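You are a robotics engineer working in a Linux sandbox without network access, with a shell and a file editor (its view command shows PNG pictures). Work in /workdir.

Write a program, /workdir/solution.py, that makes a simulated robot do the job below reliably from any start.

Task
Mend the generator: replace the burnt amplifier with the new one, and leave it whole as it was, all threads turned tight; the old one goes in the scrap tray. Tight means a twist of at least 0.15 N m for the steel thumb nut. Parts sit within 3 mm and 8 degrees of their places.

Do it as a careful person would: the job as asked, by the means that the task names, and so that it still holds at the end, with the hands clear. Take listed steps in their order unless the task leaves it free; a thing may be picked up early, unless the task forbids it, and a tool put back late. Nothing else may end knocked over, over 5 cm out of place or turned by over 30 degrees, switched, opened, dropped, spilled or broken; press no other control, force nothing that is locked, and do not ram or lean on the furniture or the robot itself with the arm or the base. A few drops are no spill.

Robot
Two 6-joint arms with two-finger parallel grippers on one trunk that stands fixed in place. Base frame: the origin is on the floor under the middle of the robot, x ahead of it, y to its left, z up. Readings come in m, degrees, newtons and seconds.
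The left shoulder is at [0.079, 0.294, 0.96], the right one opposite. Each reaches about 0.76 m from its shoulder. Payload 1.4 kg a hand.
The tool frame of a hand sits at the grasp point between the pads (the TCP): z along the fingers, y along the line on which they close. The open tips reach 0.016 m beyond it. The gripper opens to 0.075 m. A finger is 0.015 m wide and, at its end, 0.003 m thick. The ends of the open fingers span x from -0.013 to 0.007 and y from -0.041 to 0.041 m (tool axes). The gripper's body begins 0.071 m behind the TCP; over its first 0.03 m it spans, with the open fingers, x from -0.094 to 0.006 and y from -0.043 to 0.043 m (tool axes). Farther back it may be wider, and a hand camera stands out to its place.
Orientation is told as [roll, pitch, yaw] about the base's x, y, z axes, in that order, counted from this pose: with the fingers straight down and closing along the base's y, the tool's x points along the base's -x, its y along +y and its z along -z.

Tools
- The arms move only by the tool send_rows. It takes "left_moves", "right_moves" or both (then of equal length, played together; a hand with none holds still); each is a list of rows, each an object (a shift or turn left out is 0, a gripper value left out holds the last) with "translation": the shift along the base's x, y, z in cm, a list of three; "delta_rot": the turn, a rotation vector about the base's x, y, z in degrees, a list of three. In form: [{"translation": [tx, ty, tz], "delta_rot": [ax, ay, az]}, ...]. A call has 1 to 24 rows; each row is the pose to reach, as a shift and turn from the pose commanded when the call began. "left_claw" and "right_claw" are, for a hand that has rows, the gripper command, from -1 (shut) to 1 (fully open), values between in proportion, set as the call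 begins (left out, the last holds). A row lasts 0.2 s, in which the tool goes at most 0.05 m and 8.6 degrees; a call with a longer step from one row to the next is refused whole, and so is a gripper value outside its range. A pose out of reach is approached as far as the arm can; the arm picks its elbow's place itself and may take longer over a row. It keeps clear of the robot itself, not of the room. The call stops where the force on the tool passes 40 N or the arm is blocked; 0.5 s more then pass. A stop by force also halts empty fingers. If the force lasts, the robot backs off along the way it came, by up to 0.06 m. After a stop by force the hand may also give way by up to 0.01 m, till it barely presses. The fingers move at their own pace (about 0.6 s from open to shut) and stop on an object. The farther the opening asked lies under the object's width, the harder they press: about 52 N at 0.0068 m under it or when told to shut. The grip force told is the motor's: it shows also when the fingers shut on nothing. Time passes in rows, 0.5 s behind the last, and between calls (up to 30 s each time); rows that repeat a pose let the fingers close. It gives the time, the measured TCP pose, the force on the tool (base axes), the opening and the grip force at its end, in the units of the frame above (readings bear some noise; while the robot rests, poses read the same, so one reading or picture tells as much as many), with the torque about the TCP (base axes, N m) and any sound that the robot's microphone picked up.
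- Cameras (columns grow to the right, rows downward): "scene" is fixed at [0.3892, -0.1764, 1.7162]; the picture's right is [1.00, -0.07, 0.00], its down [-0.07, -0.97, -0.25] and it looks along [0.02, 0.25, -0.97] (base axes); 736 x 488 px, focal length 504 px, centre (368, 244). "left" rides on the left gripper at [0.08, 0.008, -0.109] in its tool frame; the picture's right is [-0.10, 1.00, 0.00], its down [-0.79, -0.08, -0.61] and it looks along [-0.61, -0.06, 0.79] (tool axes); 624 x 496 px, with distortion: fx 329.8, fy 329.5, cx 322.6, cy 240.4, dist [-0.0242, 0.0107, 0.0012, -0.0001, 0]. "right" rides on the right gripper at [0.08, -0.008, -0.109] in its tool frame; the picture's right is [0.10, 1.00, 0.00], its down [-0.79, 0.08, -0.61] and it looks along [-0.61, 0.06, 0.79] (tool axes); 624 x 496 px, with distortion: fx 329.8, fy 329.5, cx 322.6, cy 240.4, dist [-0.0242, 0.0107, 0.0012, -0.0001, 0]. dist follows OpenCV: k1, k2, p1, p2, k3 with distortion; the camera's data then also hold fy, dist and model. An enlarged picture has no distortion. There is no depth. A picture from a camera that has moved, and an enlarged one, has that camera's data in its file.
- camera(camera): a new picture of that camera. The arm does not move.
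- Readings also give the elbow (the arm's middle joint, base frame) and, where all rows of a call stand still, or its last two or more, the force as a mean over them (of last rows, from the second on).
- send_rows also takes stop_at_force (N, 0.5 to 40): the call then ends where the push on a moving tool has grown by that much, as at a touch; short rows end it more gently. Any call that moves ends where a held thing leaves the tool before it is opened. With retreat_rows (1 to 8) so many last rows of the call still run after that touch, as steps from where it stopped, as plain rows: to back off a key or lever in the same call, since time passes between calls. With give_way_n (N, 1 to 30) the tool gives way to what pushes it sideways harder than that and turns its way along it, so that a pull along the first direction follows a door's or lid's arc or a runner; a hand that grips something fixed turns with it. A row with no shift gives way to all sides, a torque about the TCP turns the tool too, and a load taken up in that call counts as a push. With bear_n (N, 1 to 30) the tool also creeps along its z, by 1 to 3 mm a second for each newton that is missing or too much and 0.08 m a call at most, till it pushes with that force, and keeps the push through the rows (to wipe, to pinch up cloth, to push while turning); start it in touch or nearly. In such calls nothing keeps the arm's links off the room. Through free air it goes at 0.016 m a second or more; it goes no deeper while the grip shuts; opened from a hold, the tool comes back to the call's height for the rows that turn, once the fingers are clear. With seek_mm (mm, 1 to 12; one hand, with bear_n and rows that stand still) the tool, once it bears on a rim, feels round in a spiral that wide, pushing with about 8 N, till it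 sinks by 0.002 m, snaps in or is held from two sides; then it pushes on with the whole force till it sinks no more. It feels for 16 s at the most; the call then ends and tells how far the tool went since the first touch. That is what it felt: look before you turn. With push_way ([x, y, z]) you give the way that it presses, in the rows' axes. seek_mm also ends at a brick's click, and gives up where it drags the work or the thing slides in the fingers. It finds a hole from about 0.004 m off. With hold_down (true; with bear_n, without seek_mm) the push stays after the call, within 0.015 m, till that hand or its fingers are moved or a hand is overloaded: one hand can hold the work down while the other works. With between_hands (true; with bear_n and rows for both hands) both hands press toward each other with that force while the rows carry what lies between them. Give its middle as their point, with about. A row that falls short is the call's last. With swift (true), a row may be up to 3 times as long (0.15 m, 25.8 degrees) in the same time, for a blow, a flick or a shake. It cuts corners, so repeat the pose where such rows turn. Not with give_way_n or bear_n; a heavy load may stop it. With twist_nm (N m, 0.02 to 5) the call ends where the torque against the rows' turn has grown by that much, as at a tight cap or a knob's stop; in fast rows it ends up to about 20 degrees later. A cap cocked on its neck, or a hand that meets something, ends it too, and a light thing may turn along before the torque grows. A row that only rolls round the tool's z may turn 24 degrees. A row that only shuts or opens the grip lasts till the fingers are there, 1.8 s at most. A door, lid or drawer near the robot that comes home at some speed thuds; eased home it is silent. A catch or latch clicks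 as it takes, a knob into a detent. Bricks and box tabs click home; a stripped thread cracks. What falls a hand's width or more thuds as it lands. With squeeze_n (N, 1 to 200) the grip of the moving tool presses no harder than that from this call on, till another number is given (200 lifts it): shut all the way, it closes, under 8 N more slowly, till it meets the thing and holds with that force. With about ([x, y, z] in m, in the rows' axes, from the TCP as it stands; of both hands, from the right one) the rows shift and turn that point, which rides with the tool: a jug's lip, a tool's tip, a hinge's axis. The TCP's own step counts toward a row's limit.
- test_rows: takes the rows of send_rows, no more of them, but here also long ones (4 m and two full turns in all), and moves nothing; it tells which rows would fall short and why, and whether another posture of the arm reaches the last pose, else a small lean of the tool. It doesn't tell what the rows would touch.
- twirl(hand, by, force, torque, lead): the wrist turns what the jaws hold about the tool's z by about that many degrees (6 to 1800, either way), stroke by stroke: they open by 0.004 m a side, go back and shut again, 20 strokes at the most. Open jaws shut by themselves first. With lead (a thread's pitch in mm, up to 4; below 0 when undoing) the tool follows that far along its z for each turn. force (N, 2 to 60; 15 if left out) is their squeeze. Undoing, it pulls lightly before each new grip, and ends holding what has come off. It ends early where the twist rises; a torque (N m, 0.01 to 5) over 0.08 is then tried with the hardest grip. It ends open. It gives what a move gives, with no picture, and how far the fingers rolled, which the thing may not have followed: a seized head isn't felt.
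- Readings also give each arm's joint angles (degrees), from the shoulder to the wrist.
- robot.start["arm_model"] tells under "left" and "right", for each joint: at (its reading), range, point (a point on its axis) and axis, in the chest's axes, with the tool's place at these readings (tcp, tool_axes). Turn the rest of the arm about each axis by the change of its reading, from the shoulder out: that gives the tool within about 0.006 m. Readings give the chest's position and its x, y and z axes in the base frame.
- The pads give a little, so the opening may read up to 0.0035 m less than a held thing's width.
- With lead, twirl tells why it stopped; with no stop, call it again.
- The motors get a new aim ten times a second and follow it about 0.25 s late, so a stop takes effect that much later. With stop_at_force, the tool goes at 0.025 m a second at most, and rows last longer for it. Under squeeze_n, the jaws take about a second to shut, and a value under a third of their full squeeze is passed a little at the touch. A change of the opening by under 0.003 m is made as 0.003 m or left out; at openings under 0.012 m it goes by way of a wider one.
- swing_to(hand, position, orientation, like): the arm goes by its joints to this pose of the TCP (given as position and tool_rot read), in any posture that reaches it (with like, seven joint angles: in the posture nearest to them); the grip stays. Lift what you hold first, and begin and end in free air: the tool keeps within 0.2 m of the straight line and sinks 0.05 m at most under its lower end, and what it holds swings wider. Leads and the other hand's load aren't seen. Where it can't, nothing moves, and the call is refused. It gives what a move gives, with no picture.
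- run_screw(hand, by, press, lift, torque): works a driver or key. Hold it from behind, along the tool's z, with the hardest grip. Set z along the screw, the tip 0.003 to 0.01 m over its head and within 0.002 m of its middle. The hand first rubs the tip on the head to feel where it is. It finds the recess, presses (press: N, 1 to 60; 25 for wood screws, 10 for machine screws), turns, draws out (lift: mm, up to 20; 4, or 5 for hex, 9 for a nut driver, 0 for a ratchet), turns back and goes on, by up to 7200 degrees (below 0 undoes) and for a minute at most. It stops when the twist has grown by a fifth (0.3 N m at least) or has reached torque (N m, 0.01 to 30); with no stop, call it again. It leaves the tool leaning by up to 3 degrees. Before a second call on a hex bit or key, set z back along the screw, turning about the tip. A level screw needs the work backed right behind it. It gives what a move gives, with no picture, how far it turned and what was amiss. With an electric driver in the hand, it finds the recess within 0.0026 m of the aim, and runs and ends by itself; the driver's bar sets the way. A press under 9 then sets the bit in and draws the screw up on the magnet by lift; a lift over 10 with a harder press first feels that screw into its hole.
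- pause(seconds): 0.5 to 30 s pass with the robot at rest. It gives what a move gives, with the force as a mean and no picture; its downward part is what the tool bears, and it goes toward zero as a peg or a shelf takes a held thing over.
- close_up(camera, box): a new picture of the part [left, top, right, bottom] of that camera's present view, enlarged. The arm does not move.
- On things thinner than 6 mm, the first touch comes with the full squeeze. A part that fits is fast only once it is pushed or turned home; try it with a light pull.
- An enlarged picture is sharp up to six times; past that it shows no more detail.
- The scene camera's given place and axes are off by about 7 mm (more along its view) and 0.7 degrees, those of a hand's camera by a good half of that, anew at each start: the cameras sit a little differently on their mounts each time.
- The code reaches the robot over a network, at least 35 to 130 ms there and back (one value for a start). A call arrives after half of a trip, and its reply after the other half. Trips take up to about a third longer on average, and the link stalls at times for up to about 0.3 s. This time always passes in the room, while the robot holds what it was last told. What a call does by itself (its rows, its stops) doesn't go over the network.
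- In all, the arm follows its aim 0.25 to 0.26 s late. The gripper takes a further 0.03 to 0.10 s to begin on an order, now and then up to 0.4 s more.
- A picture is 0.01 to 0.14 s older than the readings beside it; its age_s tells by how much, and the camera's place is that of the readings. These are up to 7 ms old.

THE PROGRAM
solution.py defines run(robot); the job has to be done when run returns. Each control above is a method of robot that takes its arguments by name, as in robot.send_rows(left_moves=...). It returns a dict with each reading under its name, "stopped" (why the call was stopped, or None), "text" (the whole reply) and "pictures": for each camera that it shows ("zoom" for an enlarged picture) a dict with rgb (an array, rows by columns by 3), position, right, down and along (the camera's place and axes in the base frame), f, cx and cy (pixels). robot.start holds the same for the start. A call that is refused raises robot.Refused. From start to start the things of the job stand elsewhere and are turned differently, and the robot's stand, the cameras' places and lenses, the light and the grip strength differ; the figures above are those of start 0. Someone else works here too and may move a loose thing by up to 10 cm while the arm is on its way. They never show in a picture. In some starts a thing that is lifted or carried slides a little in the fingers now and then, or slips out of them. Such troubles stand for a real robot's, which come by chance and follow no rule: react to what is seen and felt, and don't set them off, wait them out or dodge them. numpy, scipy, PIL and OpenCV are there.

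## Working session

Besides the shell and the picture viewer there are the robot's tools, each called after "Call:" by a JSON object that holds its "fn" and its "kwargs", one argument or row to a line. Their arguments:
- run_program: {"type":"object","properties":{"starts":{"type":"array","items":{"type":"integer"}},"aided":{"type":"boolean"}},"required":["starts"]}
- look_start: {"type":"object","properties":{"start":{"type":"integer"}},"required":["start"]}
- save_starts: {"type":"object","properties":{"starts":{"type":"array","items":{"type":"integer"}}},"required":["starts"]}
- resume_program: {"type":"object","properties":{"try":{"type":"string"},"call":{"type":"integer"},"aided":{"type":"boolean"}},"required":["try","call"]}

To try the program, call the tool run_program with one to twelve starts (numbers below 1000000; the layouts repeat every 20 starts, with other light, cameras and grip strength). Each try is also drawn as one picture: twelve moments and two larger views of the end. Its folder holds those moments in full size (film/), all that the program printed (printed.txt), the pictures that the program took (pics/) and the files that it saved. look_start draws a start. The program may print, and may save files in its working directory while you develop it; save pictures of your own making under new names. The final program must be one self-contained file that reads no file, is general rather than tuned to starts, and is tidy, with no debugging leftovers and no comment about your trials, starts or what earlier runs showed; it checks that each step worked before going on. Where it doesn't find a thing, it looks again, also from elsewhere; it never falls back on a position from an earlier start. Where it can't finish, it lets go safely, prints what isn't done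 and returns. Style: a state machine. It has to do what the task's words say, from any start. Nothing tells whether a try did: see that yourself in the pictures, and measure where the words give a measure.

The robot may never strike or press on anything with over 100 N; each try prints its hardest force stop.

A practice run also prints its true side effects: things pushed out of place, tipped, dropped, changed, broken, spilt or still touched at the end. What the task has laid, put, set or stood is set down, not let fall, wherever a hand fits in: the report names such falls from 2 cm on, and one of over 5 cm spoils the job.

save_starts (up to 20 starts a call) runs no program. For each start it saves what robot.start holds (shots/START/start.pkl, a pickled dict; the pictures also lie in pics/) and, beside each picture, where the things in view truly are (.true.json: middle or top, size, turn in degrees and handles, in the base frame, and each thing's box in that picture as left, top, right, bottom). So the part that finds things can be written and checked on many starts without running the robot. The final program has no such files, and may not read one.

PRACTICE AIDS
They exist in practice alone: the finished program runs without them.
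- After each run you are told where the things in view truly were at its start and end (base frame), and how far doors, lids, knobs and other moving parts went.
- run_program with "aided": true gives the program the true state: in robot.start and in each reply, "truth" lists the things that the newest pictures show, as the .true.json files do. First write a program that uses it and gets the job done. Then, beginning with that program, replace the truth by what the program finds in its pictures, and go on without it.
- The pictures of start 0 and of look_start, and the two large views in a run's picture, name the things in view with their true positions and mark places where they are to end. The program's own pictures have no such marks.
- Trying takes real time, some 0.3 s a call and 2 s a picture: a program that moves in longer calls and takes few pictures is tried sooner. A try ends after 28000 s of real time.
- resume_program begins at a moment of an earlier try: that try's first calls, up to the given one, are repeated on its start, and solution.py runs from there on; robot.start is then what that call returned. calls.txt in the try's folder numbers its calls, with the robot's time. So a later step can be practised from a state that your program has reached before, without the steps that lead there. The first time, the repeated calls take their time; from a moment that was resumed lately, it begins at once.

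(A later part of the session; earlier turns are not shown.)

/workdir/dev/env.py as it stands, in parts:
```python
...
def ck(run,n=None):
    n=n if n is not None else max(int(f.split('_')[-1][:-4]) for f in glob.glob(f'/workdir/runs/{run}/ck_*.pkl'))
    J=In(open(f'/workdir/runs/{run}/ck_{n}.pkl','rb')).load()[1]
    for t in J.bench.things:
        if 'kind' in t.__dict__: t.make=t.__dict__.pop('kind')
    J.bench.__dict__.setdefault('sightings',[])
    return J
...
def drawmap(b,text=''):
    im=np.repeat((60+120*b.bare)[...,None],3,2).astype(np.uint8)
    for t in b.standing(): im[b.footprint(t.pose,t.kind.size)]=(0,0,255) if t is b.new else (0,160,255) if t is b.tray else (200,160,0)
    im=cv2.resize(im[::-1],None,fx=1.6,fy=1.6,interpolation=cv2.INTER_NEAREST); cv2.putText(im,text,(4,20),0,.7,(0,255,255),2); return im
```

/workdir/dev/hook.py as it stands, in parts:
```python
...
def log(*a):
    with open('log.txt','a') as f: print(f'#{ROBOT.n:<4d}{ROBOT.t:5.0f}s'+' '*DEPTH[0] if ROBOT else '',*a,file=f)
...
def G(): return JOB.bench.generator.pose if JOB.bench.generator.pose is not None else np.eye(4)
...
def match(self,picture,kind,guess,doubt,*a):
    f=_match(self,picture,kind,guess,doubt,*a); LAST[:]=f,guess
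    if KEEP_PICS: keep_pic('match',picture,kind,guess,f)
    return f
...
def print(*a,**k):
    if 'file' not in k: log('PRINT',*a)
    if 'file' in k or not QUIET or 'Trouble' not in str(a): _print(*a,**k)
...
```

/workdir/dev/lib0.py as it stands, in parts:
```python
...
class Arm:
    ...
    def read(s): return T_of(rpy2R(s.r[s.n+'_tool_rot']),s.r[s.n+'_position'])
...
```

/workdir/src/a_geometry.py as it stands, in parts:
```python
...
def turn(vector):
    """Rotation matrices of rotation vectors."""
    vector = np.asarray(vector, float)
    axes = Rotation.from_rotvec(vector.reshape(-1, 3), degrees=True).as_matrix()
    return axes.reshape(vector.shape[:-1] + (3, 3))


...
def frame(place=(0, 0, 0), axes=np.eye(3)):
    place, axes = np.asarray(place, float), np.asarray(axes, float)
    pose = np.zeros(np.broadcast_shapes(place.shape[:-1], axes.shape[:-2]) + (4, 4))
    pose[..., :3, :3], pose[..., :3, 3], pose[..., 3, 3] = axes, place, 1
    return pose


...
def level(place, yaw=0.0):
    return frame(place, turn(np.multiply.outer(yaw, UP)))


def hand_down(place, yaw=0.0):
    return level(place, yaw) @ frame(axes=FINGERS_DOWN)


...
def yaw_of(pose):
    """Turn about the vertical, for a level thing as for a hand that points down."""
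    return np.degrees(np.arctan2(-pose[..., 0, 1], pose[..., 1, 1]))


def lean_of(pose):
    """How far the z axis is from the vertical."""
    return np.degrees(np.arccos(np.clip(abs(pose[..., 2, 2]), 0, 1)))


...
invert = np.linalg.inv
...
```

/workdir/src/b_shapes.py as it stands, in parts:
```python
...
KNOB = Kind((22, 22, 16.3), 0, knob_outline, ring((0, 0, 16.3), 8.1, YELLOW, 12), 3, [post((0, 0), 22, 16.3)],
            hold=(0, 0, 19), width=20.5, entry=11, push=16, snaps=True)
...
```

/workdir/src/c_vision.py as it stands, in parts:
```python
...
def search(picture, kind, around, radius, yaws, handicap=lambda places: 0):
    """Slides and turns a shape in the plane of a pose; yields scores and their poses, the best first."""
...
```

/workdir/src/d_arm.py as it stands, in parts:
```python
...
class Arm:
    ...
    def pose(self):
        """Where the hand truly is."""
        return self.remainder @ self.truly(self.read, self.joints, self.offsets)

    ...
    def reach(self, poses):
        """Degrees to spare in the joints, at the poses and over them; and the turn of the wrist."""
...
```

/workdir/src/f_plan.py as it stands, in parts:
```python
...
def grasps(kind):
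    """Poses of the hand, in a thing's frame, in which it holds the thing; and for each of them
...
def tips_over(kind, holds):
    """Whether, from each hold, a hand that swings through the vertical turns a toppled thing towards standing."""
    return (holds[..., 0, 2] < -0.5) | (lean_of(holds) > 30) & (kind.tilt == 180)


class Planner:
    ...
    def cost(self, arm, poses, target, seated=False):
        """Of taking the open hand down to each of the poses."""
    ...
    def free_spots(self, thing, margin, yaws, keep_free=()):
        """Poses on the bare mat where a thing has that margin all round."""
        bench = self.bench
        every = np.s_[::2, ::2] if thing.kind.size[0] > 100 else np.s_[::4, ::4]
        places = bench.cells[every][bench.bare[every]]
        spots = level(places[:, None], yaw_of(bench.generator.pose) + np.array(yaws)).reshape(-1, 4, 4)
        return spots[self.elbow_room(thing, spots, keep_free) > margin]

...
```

```bash
cd /workdir && grep -n "" runs/037_start79/log.txt | awk -F'#' '{split($2,a," "); if (a[1]>=722 && a[1]<=745) print}' | cut -c1-210 | head -50; echo ----; grep -n "" runs/037_start89/log.txt | awk -F'#' '{split($2,a," "); if (a[1]>=814 && a[1]<=835) print}' | cut -c1-210 | head -50; cat dev/sv.py dev/env.py
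```

```text
531:#722  2110s free right nut fallen True fitted False G[-19  61   0]y32l0
532:#722  2110s rescue right nut
533:#722  2110s  seek right nut
534:#725  2112s   recognise: 0 c=0.72 m=0.73 s=1.00 G[-56.3  73.1   1.1] l3
535:#726  2112s   recognise: 90 c=0.51 m=0.51 s=1.00 G[-9.6  9.2 55. ] l2
536:#727  2112s   recognise: 90 c=0.55 m=0.55 s=1.00 G[-6.8  5.9 45.8] l2
537:#728  2112s   recognise: 90 c=0.30 m=0.30 s=1.00 G[ 27.  -29.7  47.5] l4
538:#729  2112s   recognise: 90 c=0.29 m=0.29 s=1.00 G[-27.1 -29.   45. ] l2
539:#730  2112s   recognise: 90 c=0.35 m=0.41 s=0.68 G[ 38.2 248.3   7.5] l1
540:#731  2112s   recognise: 90 c=0.50 m=0.57 s=1.00 G[-5.8  0.6 45.1] l3
541:#732  2112s   recognise: 0 c=0.36 m=0.42 s=1.00 G[ 19.5 232.4  20.8] l59
542:#732  2112s   SPOT right nut 160 True 0 [-56.3  73.1   1.1] l3 TRUTH [([-53, 33, 46], -50, 0), ([-51, 80, 7], 52, 0)]
543:#732  2112s  taking: left yaw30 lean0
544:#732  2112s  take right nut
545:#732  2112s   taking: left yaw30 lean0
546:#732  2112s   taking: left yaw30 lean0
547:#734  2129s   measure: right nut True m=0.71 s=1.00 G[-56.4  72.8   2.6  -2.5  -0.5  46.5] d[-0.3 -0.1  1.5]
548:#736  2133s   measure: right nut False m=0.43 s=1.00 G[-56.3  72.4   2.1  -2.2   0.1  46.5] d[-0.3 -0.4 -0.5]
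549:#736  2133s PRINT Trouble in 'turn the nuts on tight': the right nut has been moved.
550:#736  2133s ===== TIGHTEN_NUTS
551:#736  2133s rescue right nut
552:#736  2133s  seek right nut
553:#739  2136s   recognise: 0 c=0.94 m=0.96 s=1.00 G[-58.1  73.1   1.6] l2
554:#739  2136s   SPOT right nut 160 True 0 [-58.1  73.1   1.6] l2 TRUTH [([-53, 33, 46], -50, 0), ([-51, 80, 7], 52, 0)]
555:#739  2136s  taking: left yaw30 lean0
556:#739  2136s  take right nut
557:#739  2136s   taking: left yaw30 lean0
558:#739  2136s   taking: left yaw30 lean0
559:#741  2148s   measure: right nut True m=0.64 s=1.00 G[-57.   73.2   2.4  -1.8  -0.1  46.5] d[ 0.9 -0.8  0.8]
560:#743  2152s   measure: right nut False m=0.40 s=1.00 G[-56.7  73.4   1.7  -1.4  -0.   46.5] d[ 0.3 -0.1 -0.7]
561:#743  2152s PRINT Trouble in 'turn the nuts on tight': the right nut has been moved.
562:#743  2152s ===== TIGHTEN_NUTS
563:#743  2152s rescue right nut
564:#743  2152s  seek right nut
----
549:#814  2438s free volume knob fallen True fitted False G[ 29 -35   0]y30l0
550:#814  2438s rescue volume knob
551:#814  2438s  seek volume knob
552:#817  2440s   recognise: 0 c=0.84 m=0.86 s=1.00 G[ 52.3 -64.3  -0.6] l1
553:#818  2440s   recognise: 0 c=0.96 m=0.96 s=1.00 G[137.4 -26.1  20.9] l47
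554:#818  2440s   SPOT volume knob 160 True 0 [137.4 -26.1  20.9] l47 TRUTH [([-14, -16, 48], 18, 0), ([66, -53, 8], 30, 0)]
555:#822  2451s   recognise: 0 c=0.95 m=0.95 s=1.00 G[ 53.1 -64.7  -2.2] l1
556:#822  2451s   SPOT volume knob 160 True 0 [ 53.1 -64.7  -2.2] l1 TRUTH [([-14, -16, 48], 18, 0), ([66, -53, 8], 30, 0)]
557:#822  2451s  taking: left yaw-135 lean0
558:#822  2451s  take volume knob
559:#822  2451s   taking: left yaw-135 lean0
560:#823  2458s   taking: left yaw-135 lean0
561:#826  2467s   measure: volume knob False m=0.45 s=1.00 G[ 50.7 -65.1  -2.1   0.3  -0.7  44.4] d[-2.   1.4  0. ]
562:#826  2467s PRINT Trouble in 'push the knobs on': the volume knob has been moved.
563:#826  2467s ===== FIT_KNOBS
564:#826  2467s rescue volume knob
565:#826  2467s  seek volume knob
566:#831  2478s   recognise: 0 c=0.92 m=0.92 s=1.00 G[ 51.6 -63.3  -3.3] l1
567:#831  2478s   SPOT volume knob 160 True 0 [ 51.6 -63.3  -3.3] l1 TRUTH [([-14, -16, 48], 18, 0), ([66, -53, 8], 30, 0)]
568:#831  2478s  taking: left yaw-135 lean0
569:#831  2478s  take volume knob
570:#831  2478s   taking: left yaw-135 lean0
571:#832  2485s   taking: left yaw-135 lean0
572:#835  2494s   measure: volume knob False m=0.44 s=1.00 G[ 50.9 -65.2  -1.8   0.7   0.   44.5] d[-1.8 -0.9  1.6]
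573:#835  2494s PRINT Trouble in 'push the knobs on': the volume knob has been moved.
574:#835  2494s ===== FIT_KNOBS
575:#835  2494s rescue volume knob
576:#835  2494s  seek volume knob
exec(open('/workdir/dev/env.py').read())
# sv.py RUN n n n ... : the fits of these calls
run=sys.argv[1]; ims=[]
for n in sys.argv[2:]:
    if '/' in n: run,n=n.split('/')
    p,k,g,f,G=seen(run,int(n)); ims.append(drawfit(p,k and k.outline,f,text=n))
c=min(len(ims),4 if len(ims)>6 else 3); sheet(ims,c,sc=min(1,1500/c/624))
import glob
for f in sorted(glob.glob('/workdir/src/[a-z]_*.py')): exec(compile(open(f).read(),f,'exec'))
import pickle,os,sys,time
np.set_printoptions(precision=1,suppress=True,linewidth=220)
def pic_of(d):
    p=Picture.__new__(Picture); p.__dict__.update(d); p.image=p.image.astype(np.float32); return p
def seen(run,n):
    tag,d,name,guess,found,G=pickle.load(open(glob.glob(f'/workdir/runs/{run}/seen/{n:04d}_*.pkl')[0],'rb')); return pic_of(d),eval(name or 'None'),guess,found,G
class In(pickle.Unpickler):
    def persistent_load(s,k): return None if k=='ROBOT' else eval(k)
def ck(run,n=None):
    n=n if n is not None else max(int(f.split('_')[-1][:-4]) for f in glob.glob(f'/workdir/runs/{run}/ck_*.pkl'))
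    J=In(open(f'/workdir/runs/{run}/ck_{n}.pkl','rb')).load()[1]
    for t in J.bench.things:
        if 'kind' in t.__dict__: t.make=t.__dict__.pop('kind')
    J.bench.__dict__.setdefault('sightings',[])
    return J
def drawfit(p,outline,pose,sc=1,text=''):
    im=np.clip((p.image[...,::-1]/255)**.7*255,0,255).astype(np.uint8).copy(); im[p.hidden>0]//=2
    im=cv2.resize(im,None,fx=sc,fy=sc)
    if outline is not None:
      e=outline(carry(invert(pose),p.pose[None,:3,3])[0]); g=max(1,.25*p.focal[0]/length(p.pose[:3,3]-pose[:3,3]))
      m,a,f=trace_edges(p,pose,e,2*g); px=p.pixels(carry(pose,e[:,:3])); r=((px-m)*a).sum(1)
      for u,ok,rr in zip(px,f,r):
        if abs(u).max()<3000: cv2.circle(im,tuple(np.round(((u+.5)*sc-.5)*16).astype(int)),24,(0,255,0) if ok and abs(rr)<g else (0,0,255),-1,cv2.LINE_AA,4)
    cv2.putText(im,text,(4,20),0,.7,(0,255,255),2,cv2.LINE_AA)
    return im
def sheet(ims,cols,name='/workdir/view/m.png',sc=1):
    h=max(i.shape[0] for i in ims);w=max(i.shape[1] for i in ims)
    ims=[np.pad(i,((0,h-i.shape[0]),(0,w-i.shape[1]),(0,0))) for i in ims]; ims+=[ims[0]*0]*(-len(ims)%cols)
    cv2.imwrite(name,cv2.resize(np.vstack([np.hstack(ims[i:i+cols]) for i in range(0,len(ims),cols)]),None,fx=sc,fy=sc,interpolation=cv2.INTER_AREA))
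def rectified(p,ref,z,half=30,s=8):
    g=(np.arange(int(2*half*s))+.5)/s-half
    P=np.stack(np.broadcast_arrays(g[None,:],-g[:,None],float(z)),-1)
    im=np.clip((p.colours(p.pixels(carry(ref,P)))[...,::-1]/255)**.6*255,0,255).astype(np.uint8).copy()
    for k in range(-int(half//5)*5,int(half)+1,5):
        q=int((k+half)*s); im[q-1:q,::6]=(0,255,255); im[::6,q-1:q]=(0,255,255)
    return im
def drawmap(b,text=''):
    im=np.repeat((60+120*b.bare)[...,None],3,2).astype(np.uint8)
    for t in b.standing(): im[b.footprint(t.pose,t.kind.size)]=(0,0,255) if t is b.new else (0,160,255) if t is b.tray else (200,160,0)
    im=cv2.resize(im[::-1],None,fx=1.6,fy=1.6,interpolation=cv2.INTER_NEAREST); cv2.putText(im,text,(4,20),0,.7,(0,255,255),2); return im
```

```bash
cd /workdir && python3 dev/sv.py 037_start79 734 736 037_start89/826 818 037_start79/70 76 ; ls runs/037_start79/seen | sed -n 20,50p | tr '\n' ' '
```

```text
0027_match.pkl 0029_chart.pkl 0031_chart.pkl 0033_chart.pkl 0045_match.pkl 0054_match.pkl 0069_whole.pkl 0070_match.pkl 0071_match.pkl 0074_whole.pkl 0075_match.pkl 0076_match.pkl 0077_match.pkl 0078_match.pkl 0079_match.pkl 0080_match.pkl 0082_whole.pkl 0083_match.pkl 0084_match.pkl 0085_match.pkl 0086_match.pkl 0087_match.pkl 0088_match.pkl 0089_match.pkl 0090_match.pkl 0091_match.pkl 0092_whole.pkl 0093_match.pkl 0094_match.pkl 0095_match.pkl 0096_match.pkl 
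```

View /workdir/view/m.png

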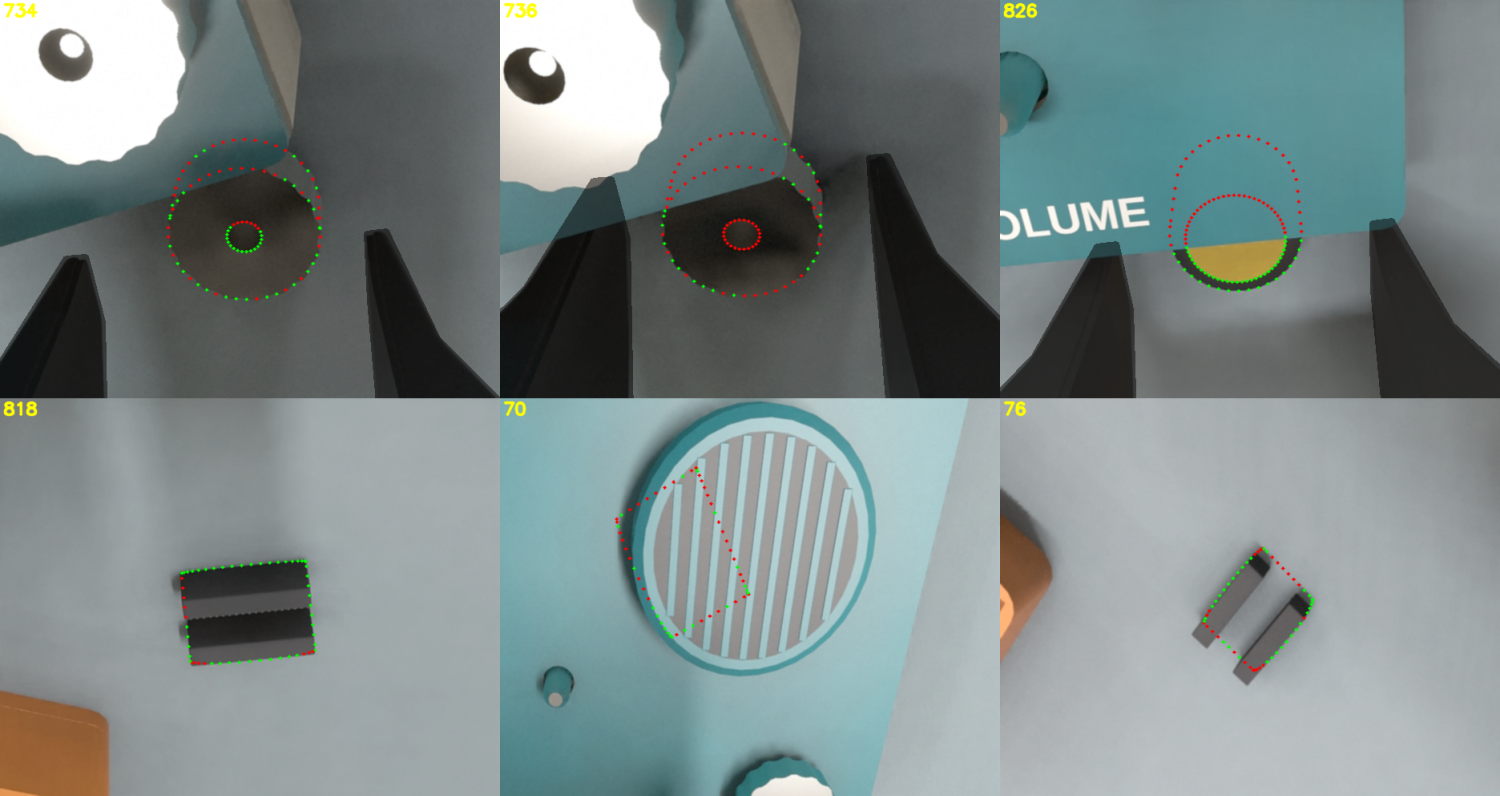

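```bash
cd /workdir && cat > dev/lg.sh <<'E'
#!/bin/sh
# lg.sh RUN from to [regex to drop]
awk -v a=$2 -v b=$3 '{n=substr($1,2)+0; if (n>=a && n<=b) print}' /workdir/runs/$1/log.txt | grep -Ev "${4:-recognise}" | sed -E 's/^#([0-9]+) +[0-9]+s +/\1 /' | cut -c1-${5:-170}
E
chmod +x dev/lg.sh; dev/lg.sh 037_start79 67 112; echo; dev/lg.sh 037_start79 769 850 'recognise|measure|taking|seek|====='
```

```text
67 free volume knob fallen True fitted False G[ 63 -21   0]y0l0
67 rescue volume knob
67 seek volume knob
71 SPOT volume knob 160 True 0 [176.6 -11.2  20.8] l47 TRUTH [([-122, -16, 8], -30, 0), ([-76, -119, 11], -2, 88)]
80 SPOT volume knob 160 False  TRUTH [([-122, -16, 8], -30, 0), ([-76, -119, 11], -2, 88)]
91 SPOT volume knob 160 False  TRUTH [([-122, -16, 8], -30, 0), ([-76, -119, 11], -2, 88)]
101 SPOT volume knob 400 True 90 [ -77.3 -119.3   -0.9] l5 TRUTH [([-122, -16, 8], -30, 0), ([-76, -119, 11], -2, 88)]
105 SPOT volume knob 160 True 90 [ -80.6 -117.8    0.4] l3 TRUTH [([-122, -16, 8], -30, 0), ([-76, -119, 11], -2, 88)]
105 take volume knob .
105 PRINT Trouble in 'pull off the knobs': no hand can get at the volume knob.
105 ===== PULL_KNOBS
105 rescue volume knob
105 seek volume knob
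108 SPOT volume knob 160 True 90 [ -79.9 -117.2   -1.3] l3 TRUTH [([-122, -16, 8], -30, 0), ([-76, -119, 11], -2, 88)]
108 take volume knob .
108 PRINT Trouble in 'pull off the knobs': no hand can get at the volume knob.
108 ===== PULL_KNOBS
108 rescue volume knob
108 seek volume knob
111 SPOT volume knob 160 True 90 [ -80.4 -116.2    0.4] l3 TRUTH [([-122, -16, 8], -30, 0), ([-76, -119, 11], -2, 88)]
111 take volume knob .
111 PRINT Trouble in 'pull off the knobs': no hand can get at the volume knob.
111 ===== PULL_KNOBS
111 rescue volume knob
111 seek volume knob

769 free pitch knob fallen True fitted False G[-31 -23   0]y-28l0
769 rescue pitch knob
772 SPOT pitch knob 160 True 90 [ -75.8 -124.5    0.1] l2 TRUTH [([-88, 5, 11], 85, 90), ([-73, -118, 11], -1, 88)]
783 SPOT pitch knob 160 True 90 [ -77.  -122.8    0.4] l1 TRUTH [([-88, 5, 11], 85, 90), ([-73, -118, 11], -1, 88)]
783 take pitch knob .
789 shut_on: hand[ -74.5 -120.5   22.1] y11 l15 F[-1.   1.7  0. ] Mz0.00 op15.5
789 tipping: tip0 hand G[-143  -61   22]y-0l14
789 lay L G[-145  -61    0]y90l0
791 regard: True m=0.90 s=0.35 grip[-4.7 -1.5 24.2] tilt[13.8  0.1] moved[-0.2 -2.  -3.  -0.   0.1 -0.5]
798 SPOT pitch knob 160 True 90 [-138.8  -62.1   -1.7] l6 TRUTH [([-88, 5, 11], 85, 90), ([-135, -55, 11], -1, 90)]
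798 take pitch knob .
804 shut_on: hand[-137.9  -61.8   25.1] y-4 l14 F[ 0.1  1.2 -0.9] Mz-0.03 op15.4
804 tipping: tip0 hand G[-141  -61   22]y-0l14
804 lay L G[-145  -61    0]y90l0
806 regard: True m=0.92 s=0.43 grip[-1.2 -0.6 23.2] tilt[13.9 -1.3] moved[-0.5 -0.4 -0.7  0.9 -0.9  0.7]
815 SPOT pitch knob 160 True 90 [-141.   -61.2    1.3] l4 TRUTH [([-88, 5, 11], 85, 90), ([-136, -55, 11], -2, 90)]
815 take pitch knob .
821 shut_on: hand[-140.3  -61.2   22.4] y3 l11 F[-1.5  0.3 -1.3] Mz0.03 op15.4
821 tipping: tip0 hand G[-184  153   21]y30l7
821 lay L G[-185  153    0]y-60l0
823 regard: True m=0.87 s=0.53 grip[-2.6 -1.5 23.7] tilt[6.9 0.3] moved[ 0.4 -1.7 -2.9 -0.2  0.1 -0.9]
836 SPOT pitch knob 160 True 90 [-178.8  157.7   -9.9] l0 TRUTH [([-88, 5, 11], 85, 90), ([-177, 161, 11], 28, 90)]
836 take pitch knob .
836 PRINT Trouble in 'push the knobs on': no hand can get at the pitch knob.
836 rescue pitch knob
845 SPOT pitch knob 160 True 90 [-179.4  156.8  -10.5] l1 TRUTH [([-88, 5, 11], 85, 90), ([-177, 161, 11], 28, 90)]
845 take pitch knob .
845 PRINT Trouble in 'push the knobs on': no hand can get at the pitch knob.
845 rescue pitch knob
```

```bash
cd /workdir && cat > /tmp/d1.py <<'E'
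exec(open('/workdir/dev/env.py').read())
J=ck('037_start79',769); b=J.bench; P=J.hands.planner; G=b.generator.pose; L,R=b.arms
print(G[:3,3], [ (a.side,len(a.refused)) for a in b.arms])
t=b.knobs[0]; t.fitted=False; t.grip=None; t.fallen=True; t.attitude=KNOB.attitudes[1]; L.held=R.held=None
holds=grasps(t.kind)[0]; tip=holds[tips_over(t.kind,holds)]
print(len(tip),[(round(float(yaw_of(h))),round(float(lean_of(h)))) for h in tip])
t.pose=G@level((-145,-61,0),90); print(t.pose[:3,3])
for a in b.arms: print(P.cost(a,t.pose@tip,t), a.reach(t.pose@tip))
hold=hand_down((0,0,22),-90)@frame(axes=turn((0,14,0)))
t.grip=invert(hold)
spots=P.free_spots(t,28,range(0,360,30)); print(len(spots))
c1=P.cost(L,spots@hold,t); c2=P.cost(L,spots[:,None]@tip,t).min(1)
ok=(c1<1000)&(c2<1000); print(ok.sum(),(c1<1000).sum(),(c2<1000).sum())
for i in np.argsort(c1+c2)[:10]: print(spots[i,:2,3],yaw_of(spots[i]),c1[i],c2[i])
cv2.imwrite('/workdir/view/m.png',drawmap(b))
E
python3 /tmp/d1.py
```

```text
Traceback (most recent call last):
  File "/tmp/d1.py", line 2, in <module>
    J=ck('037_start79',769); b=J.bench; P=J.hands.planner; G=b.generator.pose; L,R=b.arms
  File "<string>", line 13, in ck
FileNotFoundError: [Errno 2] No such file or directory: '/workdir/runs/037_start79/ck_769.pkl'
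```

View /workdir/view/m.png

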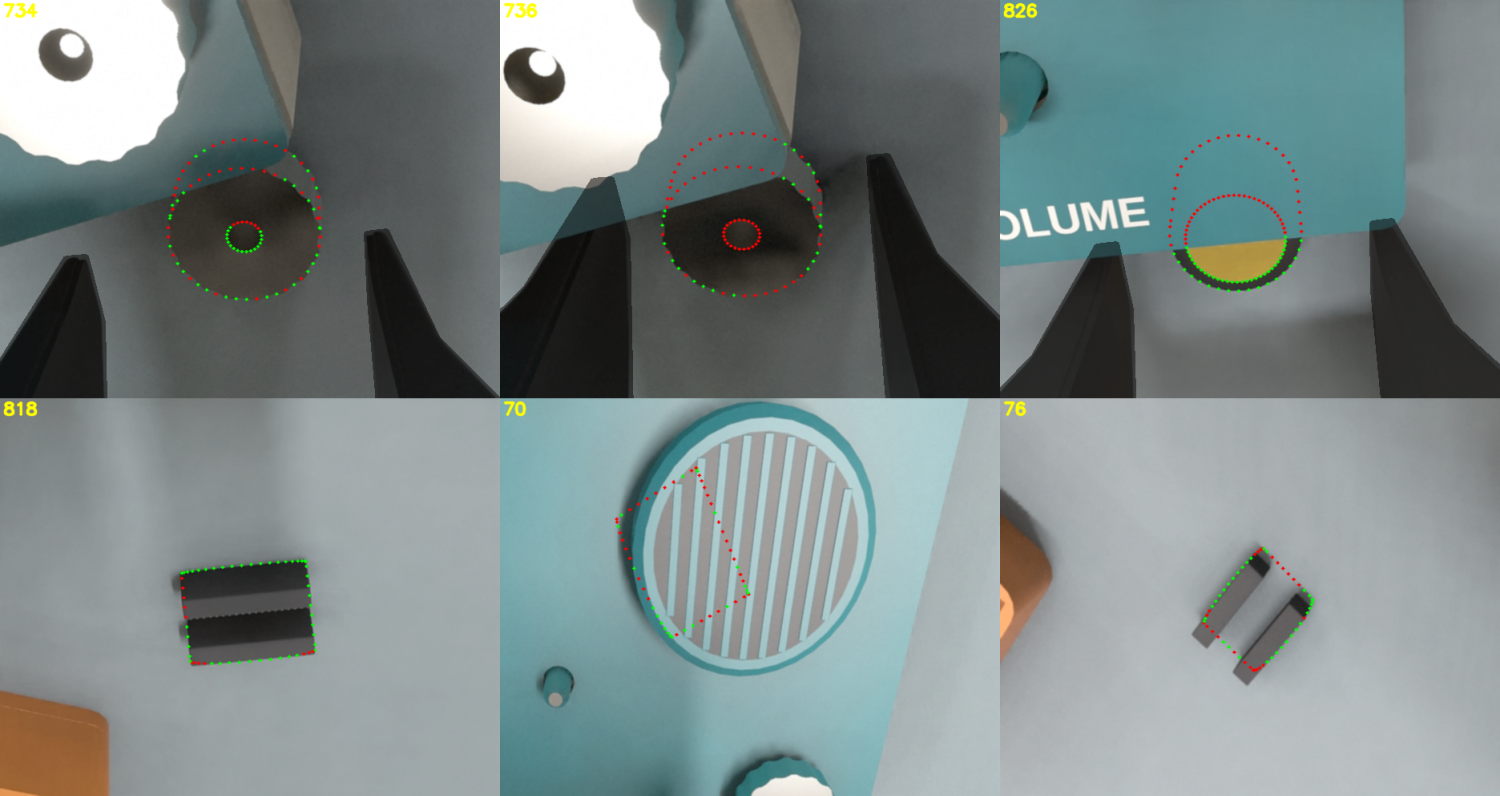

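```bash
cd /workdir && ls runs/037_start79/ck_* | sed 's/.*ck_//' | sort -n | tr '\n' ' '; sed -i "s/ck('037_start79',769)/ck('037_start79',768)/" /tmp/d1.py; python3 /tmp/d1.py
```

```text
0.pkl 33.pkl 45.pkl 66.pkl 105.pkl 108.pkl 111.pkl 114.pkl 162.pkl 176.pkl 236.pkl 290.pkl 300.pkl 318.pkl 333.pkl 381.pkl 393.pkl 409.pkl 564.pkl 610.pkl 631.pkl 657.pkl 710.pkl 721.pkl 736.pkl 743.pkl 750.pkl 757.pkl 768.pkl 836.pkl 845.pkl 853.pkl 871.pkl 899.pkl 913.pkl [360.5 106.7  -0. ] [('left', 0), ('right', 0)]
4 [(0, 35), (0, 42), (180, 42), (180, 35)]
[216.5 169.8   0. ]
[  36.7 1000.  1000.  1000. ] (array([ 27.8,  24.4, -16.9,  -9.5]), array([  43.6,   38.7, -129.6, -122.1]))
[1000. 1000. 1000. 1000.] (array([-90., -90., -90., -90.]), array([  21.2,   20.1, -159.8, -157.8]))
2506
297 671 742
[344. 282.] 73.50680860927855 14.437856640355255 36.93123130902011
[344. 266.] 73.50680860927855 14.346855471590485 37.03334404656035
[344. 250.] 73.50680860927855 14.256991019601912 37.13999073445923
[360. 282.] 73.50680860927855 14.447263487183486 36.96428146596477
[360. 266.] 73.50680860927855 14.359792579526491 37.06316669803408
[360. 250.] 73.50680860927855 14.273334860869308 37.166151277112654
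[360. 234.] 73.50680860927855 14.18811402365734 37.27305386820025
[376. 266.] 73.50680860927855 14.371752927095068 37.09075352333667
[376. 250.] 73.50680860927855 14.288459408270574 37.19028771377333
[376. 234.] 73.50680860927855 14.206274357895056 37.2933641993055
```

```bash
cd /workdir && cat > dev/amps.py <<'E'
import re,sys,glob,ast
# list of all amplifier spots with the call of the best candidate
def spots(prefix,what='amplifier'):
    for d in sorted(glob.glob(f'/workdir/runs/{prefix}*')):
        cs=[]
        for l in open(d+'/log.txt'):
            m=re.match(r'#(\d+)\s+\d+s\s*(.*)',l)
            if not m: continue
            n,t=int(m[1]),m[2]
            if t.startswith('recognise'):
                g=re.match(r'recognise: (\d+) c=(\S+) m=\S+ s=\S+ G\[(.*?)\] l(\d+)',t); cs.append((n,int(g[1]),float(g[2]),[float(x) for x in g[3].split()],int(g[4])))
            if t.startswith('SPOT'):
                if what in t: yield d.split('/')[-1],n,t.split(' TRUTH ')[0],ast.literal_eval(t.split(' TRUTH ')[1]),cs
                cs=[]
if __name__=='__main__':
    last=None
    for run,n,t,T,cs in spots(sys.argv[1]):
        if not T or ' 400 ' in t: continue
        key=(run,t.split()[1],[round(x/8) for x in T[0][0]],T[0][2])
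        if key==last: continue
        last=key
        near=[c for c in cs if abs(c[3][0]-T[0][0][0])+abs(c[3][1]-T[0][0][1])<50]
        best=max(cs,key=lambda c:c[2]) if cs else None
        f=lambda c:f'#{c[0]} {c[1]}+{c[4]} {c[2]:.2f} {[round(x) for x in c[3]]}'.replace(', ',',')
        print(run[-2:],n,t.split()[1],str(T[0]).replace(' ',''),'near:',' | '.join(map(f,near[:2])),' best:',f(best) if best and best not in near else '')
E
python3 dev/amps.py 037
```

```text
78 302 burnt ([-20,57,10],-8,0) near: #299 90+55 0.45 [-17,15,23] | #301 90+47 0.42 [-12,27,15]  best: 
78 316 burnt ([-42,97,10],-62,0) near: #316 0+3 0.89 [-48,108,-1]  best: 
78 370 new ([107,91,13],-115,95) near: #370 90+5 0.70 [106,101,0]  best: 
78 406 new ([-52,86,13],-46,95) near: #403 0+17 0.50 [-60,94,0] | #404 0+17 0.50 [-60,94,-1]  best: #400 90+53 0.52 [-9,21,11]
78 431 new ([-213,19,10],-92,0) near: #431 0+1 0.82 [-217,27,-2]  best: 
79 337 burnt ([36,-3,22],3,4) near: #337 0+2 0.77 [32,-6,10]  best: 
79 353 burnt ([137,-63,10],0,0) near: #353 0+3 0.80 [133,-66,-2]  best: 
79 403 new ([-18,-69,10],-16,180) near:   best: #398 0+60 0.52 [-14,17,34]
79 490 new ([-147,147,10],179,180) near: #483 180+16 0.49 [-148,146,-3] | #487 180+10 0.60 [-151,145,-7]  best: 
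79 508 new ([-184,139,13],93,95) near: #503 90+5 0.60 [-192,139,-4] | #505 90+6 0.40 [-192,138,-8]  best: 
79 528 new ([-163,143,13],94,95) near: #521 90+12 0.45 [-174,143,1] | #522 90+12 0.47 [-174,143,-1]  best: 
79 547 new ([-167,141,13],91,95) near: #541 90+6 0.52 [-177,138,3] | #542 90+6 0.38 [-174,140,-8]  best: 
79 564 new ([-135,134,10],174,0) near: #564 0+1 0.85 [-140,133,-3]  best: 
80 292 burnt ([64,-10,22],1,0) near: #289 0+4 0.60 [52,-3,10] | #292 0+1 0.78 [44,-4,9]  best: 
81 300 burnt ([-28,18,23],0,0) near: #300 0+4 0.79 [-1,16,7]  best: 
81 307 burnt ([-28,18,23],0,6) near: #307 0+2 0.74 [-10,16,7]  best: 
81 321 burnt ([-52,97,10],-1,0) near: #321 0+1 0.93 [-35,97,-2]  best: 
81 400 new ([-38,-7,26],-31,156) near: #392 180+23 0.52 [-14,-10,13] | #396 180+20 0.65 [-15,-8,14]  best: 
81 415 new ([-66,112,13],30,95) near: #415 90+3 0.70 [-46,108,-5]  best: 
81 431 new ([-140,8,10],179,0) near: #431 0+0 0.86 [-121,5,-1]  best: 
82 210 burnt ([-1,-15,27],-112,148) near: #209 180+27 0.44 [-8,-1,5] | #210 0+4 0.30 [-4,31,3]  best: #204 90+48 0.53 [151,26,7]
82 247 burnt ([-205,108,13],-125,95) near: #241 90+4 0.58 [-209,116,-2] | #242 90+12 0.60 [-204,119,-4]  best: 
82 268 burnt ([-224,115,13],-90,95) near: #261 90+4 0.51 [-227,124,-1] | #262 90+4 0.49 [-227,123,-3]  best: 
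83 222 burnt ([40,33,23],7,1) near: #222 0+1 0.71 [34,20,11]  best: 
83 235 burnt ([-149,-60,10],-3,0) near: #235 0+0 0.93 [-154,-75,0]  best: 
83 290 new ([172,-38,10],139,180) near: #283 0+57 0.62 [169,-58,9] | #284 0+57 0.60 [170,-59,10]  best: 
84 272 burnt ([-103,-1,13],29,95) near: #272 90+4 0.70 [-97,-4,-4]  best: 
85 300 burnt ([106,90,10],1,180) near: #294 180+7 0.59 [114,68,11] | #295 180+2 0.58 [112,79,-2]  best: 
85 345 burnt ([119,-81,13],-79,95) near: #339 90+5 0.64 [131,-90,-3] | #340 90+4 0.61 [131,-90,-4]  best: 
85 360 burnt ([124,82,10],-123,0) near: #360 0+0 0.76 [132,73,0]  best: 
85 413 new ([85,1,10],-94,180) near: #408 90+56 0.42 [49,14,24] | #412 0+53 0.42 [60,-11,39]  best: #410 180+34 0.44 [223,-39,2]
86 711 burnt ([118,73,10],9,180) near: #710 180+23 0.49 [120,67,8] | #711 180+52 0.71 [126,32,30]  best: 
87 306 burnt ([114,91,10],180,180) near: #304 180+5 0.56 [135,78,3]  best: 
87 335 burnt ([111,-79,13],-9,95) near: #330 90+4 0.58 [130,-95,-2] | #331 90+5 0.57 [130,-96,-5]  best: #332 180+52 0.63 [57,37,25]
87 430 burnt ([175,-60,13],30,95) near: #426 90+5 0.53 [194,-79,-2] | #427 90+4 0.58 [194,-79,-2]  best: 
87 451 burnt ([-133,-63,10],210,0) near: #451 0+1 0.82 [-117,-76,-1]  best: 
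87 501 new ([152,61,10],87,0) near: #501 0+1 0.82 [172,46,-1]  best: 
87 515 new ([88,-66,10],31,0) near: #515 0+1 0.86 [107,-81,-2]  best: 
88 313 burnt ([-100,80,10],136,180) near:   best: #311 0+6 0.42 [-51,41,4]
89 292 burnt ([113,-31,10],65,180) near: #288 180+8 0.55 [101,-49,6]  best: 
89 395 burnt ([223,34,10],-25,180) near: #390 180+4 0.58 [207,24,-1] | #391 180+4 0.59 [206,24,-1]  best: 
89 414 burnt ([228,20,13],-121,95) near: #409 90+5 0.61 [216,15,-7] | #412 90+5 0.60 [217,15,-8]  best: 
89 450 burnt ([232,18,10],-121,0) near: #450 0+1 0.94 [215,10,-3]  best: 
89 500 new ([113,86,13],161,56) near: #497 0+50 0.43 [80,73,7] | #498 90+34 0.63 [94,74,-1]  best: 
89 531 new ([-201,95,10],89,0) near: #531 0+2 0.67 [-222,81,0]  best: 
```

```bash
cd /workdir && python3 dev/sv.py 037_start79 487 398 037_start83/283 037_start85/295 037_start86/711 710 037_start87/304 332 037_start89/390 409 037_start82/204 241
```

```text
(no output)
```

View /workdir/view/m.png

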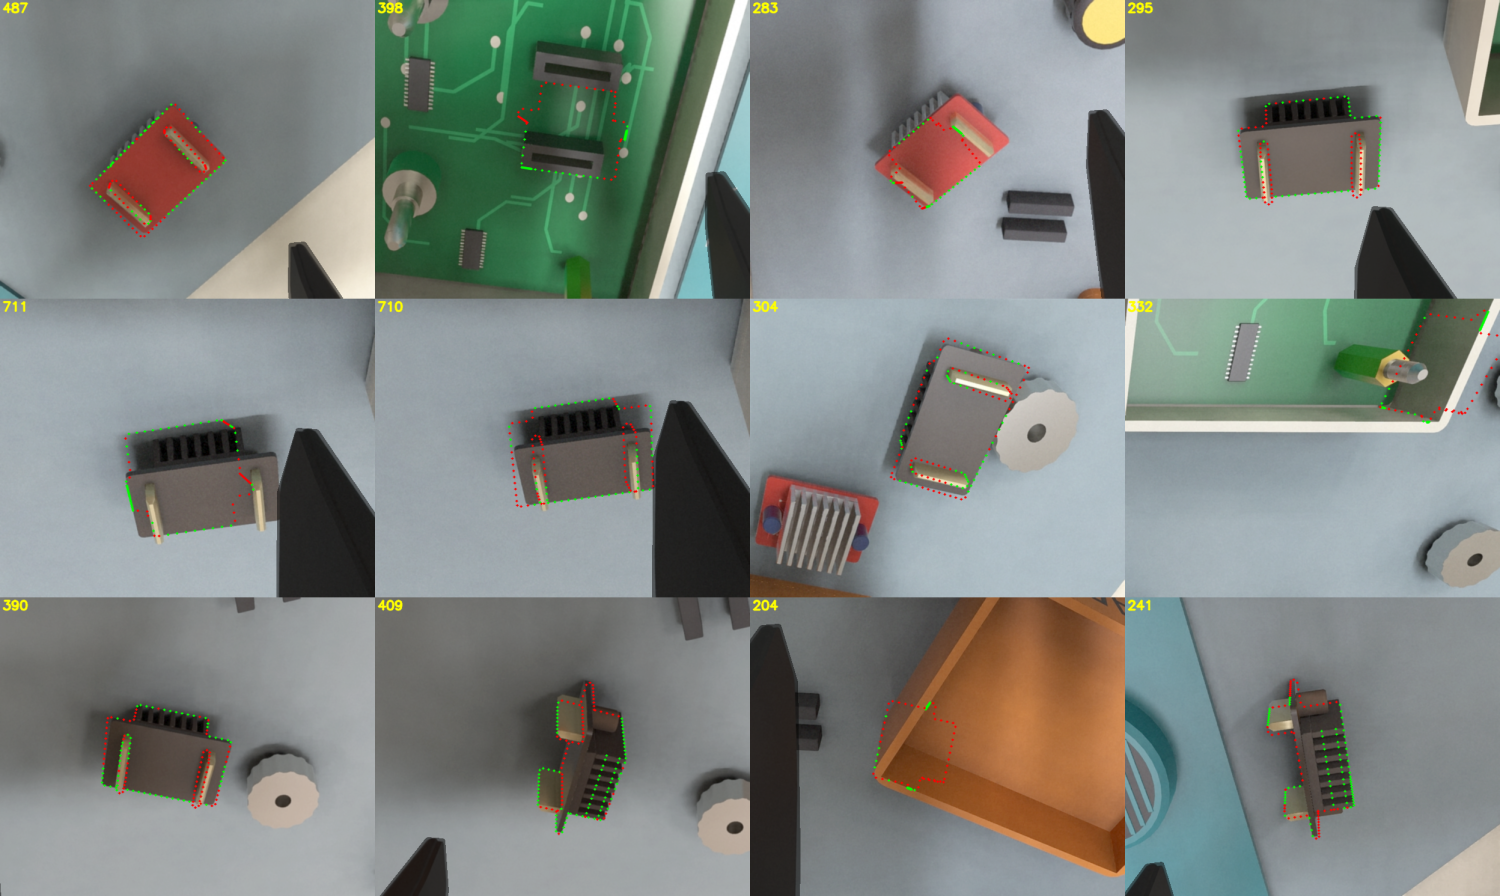

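```bash
cd /workdir && F='recognise|seek|=====|rescue|taking: .*lean[0-9]*$'; dev/lg.sh 037_start80 286 312 'recognise|seek|=====|rescue'; echo; dev/lg.sh 037_start81 300 306 "$F"; echo;  dev/lg.sh 037_start85 300 308 "recognise|seek|====="; echo; dev/lg.sh 037_start89 170 178 "recognise|seek|====="; echo; dev/lg.sh 037_start86 640 655 "recognise|seek|====="
```

```text
286 free burnt amplifier fallen True fitted False G[ 66 -18   0]y0l0
292 SPOT burnt amplifier 160 True 0 [43.6 -4.4  9.4] l1 TRUTH [([64, -10, 22], 1, 0)]
292 taking: right yaw180 lean14
292 take burnt amplifier
292 taking: right yaw180 lean14
293 taking: right yaw180 lean14
296 measure: burnt amplifier True m=0.91 s=1.00 G[  36.6   -6.2   18.2   -3.3   -1.5 -178.5] d[-6.4  3.5  8.8]
300 ease: miss[1.5 1.8 5.3] sag[-0.   1.   1.   0.2 -0.1  0.1] F[ 7.4  4.4 -0.5]
301 measure: burnt amplifier True m=0.82 s=1.00 G[  35.    -6.6   18.4   -4.1    0.  -178.2] d[-1.4  0.9  0.3]
301 PRINT Trouble in 'lay the burnt amplifier in the scrap tray': the fingers did not get round the burnt amplifier.
306 SPOT burnt amplifier 160 True 0 [44.1 -5.4  8.2] l1 TRUTH [([64, -10, 22], 1, 0)]
306 taking: right yaw180 lean28
306 take burnt amplifier
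306 taking: right yaw180 lean28
307 taking: right yaw180 lean28
310 measure: burnt amplifier True m=0.79 s=1.00 G[  39.6   -7.1   13.6   -0.4   -3.6 -178.9] d[-4.5  1.9  5.4]
312 ease: miss[-1.3 -1.7 -7.9] sag[-0.6  0.3 -1.8 -0.1  0.1  0. ] F[-6.6 -4.   1.4]

300 SPOT burnt amplifier 160 True 0 [-0.7 15.9  7.3] l4 TRUTH [([-28, 18, 23], 0, 0)]
300 take burnt amplifier
302 measure: burnt amplifier True m=0.69 s=1.00 G[ -4.   14.7  13.3   1.8   2.9 179.3] d[-3.2  1.5  6. ]
304 measure: burnt amplifier True m=0.74 s=1.00 G[-18.4  15.6  23.6   9.9   4.3 178.2] d[-9.6 10.9 10.2]
304 PRINT Trouble in 'lay the burnt amplifier in the scrap tray': the fingers did not get round the burnt amplifier.

300 SPOT burnt amplifier 160 True 180 [114.4  68.2  10.9] l7 TRUTH [([106, 90, 10], 1, 180)]
300 taking: left yaw-90 lean0
300 take burnt amplifier .
300 taking: left yaw-81 lean44
301 taking: left yaw-81 lean44
302 !! the left forearm leant on something, up to 12 N
304 measure: burnt amplifier True m=0.35 s=1.00 G[ 112.7   79.8   -6.2    2.1    9.7 -177.4] d[  6.9   9.5 -17.1]
305 !! the left forearm leant on something, up to 5 N
305 ease: miss[-4.1  4.7 -6.1] sag[-1.2  2.3 -2.3  0.1  0.7  0.2] F[ 2.1 -0.4  0.1]
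308 ease: miss[-1.6  1.  -3.8] sag[-1.8  3.6 -4.7  0.2  1.1  0.3] F[-0.3 -0.6  0.3]

171 SPOT right nut 160 True 180 [ 92.9 -39.   -0.1] l0 TRUTH [([132, 18, 7], -29, 0), ([108, -28, 7], 153, 180)]
171 taking: right yaw-60 lean0
171 take right nut .
171 taking: right yaw-60 lean35
171 taking: right yaw-60 lean35
174 measure: right nut True m=1.00 s=1.00 G[ 89.8 -37.7  -0.7  -0.2   0.1  44.6] d[-1.2  3.1 -0.5]
175 ease: miss[ -3.    0.3 -10.5] sag[-1.5  0.2 -3.2 -0.1  0.1  0.1] F[ 0.5 -0.5  4.2]
176 ease: miss[ -3.4  -0.5 -10.7] sag[-3.2  0.  -6.4 -0.3  0.2  0.3] F[ 0.8 -0.7  4.8]
177 ease: miss[ -3.3  -0.8 -10.5] sag[-4.8 -0.3 -9.6 -0.4  0.2  0.5] F[ 2.6 -0.4  6.5]
178 measure: right nut True m=1.00 s=1.00 G[ 89.2 -36.5  -1.3  -0.3   0.1  44.6] d[ 0.4  1.2 -0.7]
178 PRINT Trouble in 'undo the nuts': the fingers did not get round the right nut.
178 rescue right nut

644 SPOT right nut 160 True 90 [-137.    66.1    0.2] l2 TRUTH [([-125, 2, 7], 84, 0), ([-132, 59, 13], 183, 90)]
644 taking: left yaw-90 lean0
644 take right nut .
644 taking: left yaw-0 lean35
644 taking: left yaw-0 lean35
646 measure: right nut False m=0.54 s=1.00 G[-140.9   63.3   11.9   -1.3   -1.9   96.3] d[-4.8  0.8 11.7]
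648 measure: right nut True m=0.58 s=1.00 G[-139.9   62.8    7.7   -2.6   -0.7   95.6] d[-4.4 -0.3  7.6]
648 PRINT Trouble in 'undo the nuts': the fingers did not get round the right nut.
648 rescue right nut
```

```bash
cd /workdir && for d in runs/037_* runs/036_* runs/035_* runs/034_* runs/033_*; do [ -f $d/log.txt ] && grep -B6 -H '!!' $d/log.txt | grep -E '!!|taking:|lay |tipping' | grep -B1 '!!' | grep -v '^--' | sed -E 's/runs.//; s/.log.txt//; s/ +/ /g' | cut -c1-170; done | head -70
```

```text
037_start78-#32 50s taking: left yaw30 lean0
037_start78:#38 64s !! heard: pop
037_start78-#85 162s lay R G[ 24 -97 7]y-180l77
037_start78:#86 168s !! heard: thud | stopped in row 7 (right hand): the held thing left the tool; the commanded pose is now the measured one
037_start78-#105 206s taking: left yaw-15 lean0
037_start78:#115 230s !! heard: pop
037_start78-#285 647s taking: left yaw-0 lean0
037_start78:#292 662s !! heard: pop
037_start78-#434 1170s taking: left yaw-0 lean0
037_start78:#451 1203s !! heard: snap
037_start78:#606 1520s !! stopped in row 5 (left hand): the torque grew by the amount asked; the commanded pose is now the measured one
037_start78:#612 1534s !! stopped in row 8 (left hand): the torque grew by the amount asked; the commanded pose is now the measured one
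037_start78:#613 1535s !! stopped in row 3 (left hand): the torque grew by the amount asked; the commanded pose is now the measured one
037_start78:#719 1769s !! stopped in row 7 (left hand): the torque grew by the amount asked; the commanded pose is now the measured one
037_start78:#723 1777s !! stopped in row 5 (left hand): the torque grew by the amount asked; the commanded pose is now the measured one
037_start78:#724 1778s !! stopped in row 3 (left hand): the torque grew by the amount asked; the commanded pose is now the measured one
037_start78-#731 1784s taking: left yaw45 lean0
037_start78:#753 1824s !! heard: snap
037_start78:#827 1934s !! heard: snap
037_start79-#45 79s taking: left yaw30 lean0
037_start79:#52 95s !! heard: pop
037_start79-#57 104s taking: left yaw-15 lean0
037_start79:#63 117s !! heard: pop
037_start79-#191 372s lay L G[-102 98 18]y111l84
037_start79:#193 379s !! the left forearm leant on something, up to 9 N
037_start79:#195 383s !! the left forearm leant on something, up to 15 N
037_start79-#323 684s taking: left yaw-0 lean0
037_start79:#330 698s !! heard: pop
037_start79:#605 1890s !! heard: snap
037_start79:#701 2083s !! stopped in row 5 (left hand): the torque grew by the amount asked; the commanded pose is now the measured one
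037_start79:#705 2089s !! stopped in row 3 (left hand): the torque grew by the amount asked; the commanded pose is now the measured one
037_start79:#706 2090s !! stopped in row 3 (left hand): the torque grew by the amount asked; the commanded pose is now the measured one
037_start79-#874 2357s taking: left yaw30 lean0
037_start79:#894 2391s !! heard: snap
037_start80-#56 96s taking: left yaw30 lean0
037_start80:#63 113s !! heard: pop
037_start80-#123 208s taking: left yaw-15 lean0
037_start80:#129 221s !! heard: pop
037_start80-#275 581s taking: left yaw-0 lean0
037_start80:#282 596s !! heard: pop
037_start81-#28 50s taking: left yaw30 lean0
037_start81:#34 62s !! heard: pop
037_start81-#54 96s taking: left yaw-15 lean0
037_start81:#60 109s !! heard: pop
037_start81-#276 643s lay L G[-199 91 0]y90l0
037_start81:#279 652s !! the left forearm leant on something, up to 7 N
037_start81-#287 664s taking: left yaw-0 lean0
037_start81:#293 681s !! heard: pop
037_start81-#434 1066s taking: left yaw180 lean0
037_start81:#454 1102s !! heard: snap
037_start81:#551 1307s !! stopped in row 5 (left hand): the torque grew by the amount asked; the commanded pose is now the measured one
037_start81:#557 1321s !! stopped in row 7 (left hand): the torque grew by the amount asked; the commanded pose is now the measured one
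037_start81:#558 1322s !! stopped in row 3 (left hand): the torque grew by the amount asked; the commanded pose is now the measured one
037_start81:#636 1491s !! stopped in row 7 (left hand): the torque grew by the amount asked; the commanded pose is now the measured one
037_start81:#641 1501s !! stopped in row 5 (left hand): the torque grew by the amount asked; the commanded pose is now the measured one
037_start81:#642 1502s !! stopped in row 3 (left hand): the torque grew by the amount asked; the commanded pose is now the measured one
037_start81:#666 1544s !! heard: snap
037_start81:#708 1608s !! heard: snap
037_start82-#28 49s taking: left yaw30 lean0
037_start82:#34 62s !! heard: pop
037_start82-#39 72s taking: left yaw-15 lean0
037_start82:#45 85s !! heard: pop
037_start82-#188 439s taking: left yaw-0 lean0
037_start82:#195 458s !! heard: pop
037_start83-#53 106s taking: left yaw30 lean0
037_start83:#59 119s !! heard: pop
037_start83-#64 129s taking: left yaw-15 lean0
037_start83:#70 142s !! heard: pop
037_start83-#209 472s taking: left yaw-0 lean0
037_start83:#215 486s !! heard: pop
```

```bash
cd /workdir && cat > dev/leant.py <<'E'
import re,glob,sys
for d in sorted(glob.glob('/workdir/runs/0[23]*')):
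    try: L=open(d+'/log.txt').read().split('\n')
    except: continue
    last=''; shown=None
    for l in L:
        if re.search(r'taking:|lay [LR]|tipping|seek|inspect',l): last=re.sub(r'\s+',' ',l)
        if '!!' in l and re.search('leant|struck|ram|hit|touch',l) and d[14:17]>=sys.argv[1] and shown!=last:
            shown=last; print(d[14:],re.sub(r'\s+',' ',l)[:90],'<-',last[:60])
E
python3 dev/leant.py 020
```

```text
036_start69 #211 456s !! the left forearm leant on something, up to 8 N <- #210 449s lay L G[-136 85 17]y93l84
036_start77 #309 547s !! the left forearm leant on something, up to 8 N | head pan, tilt: [-17.2, 58.5 <- #308 540s taking: left yaw4 lean36
037_start79 #193 379s !! the left forearm leant on something, up to 9 N <- #191 372s lay L G[-102 98 18]y111l84
037_start81 #279 652s !! the left forearm leant on something, up to 7 N <- #276 643s lay L G[-199 91 0]y90l0
037_start84 #120 248s !! the left forearm leant on something, up to 5 N <- #119 240s lay L G[-35 98 7]y-60l77
037_start85 #302 716s !! the left forearm leant on something, up to 12 N <- #301 710s taking: left yaw-81 lean44
037_start87 #64 122s !! the left forearm leant on something, up to 11 N | stopped in row 5 (left hand) <- #62 114s lay L G[94 89 15]y130l84
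037_start87 #84 165s !! the left forearm leant on something, up to 6 N <- #82 156s lay L G[ 26 134 15]y141l84
037_start88 #221 513s !! the left forearm leant on something, up to 6 N <- #217 500s lay L G[-61 143 9]y-30l77
```

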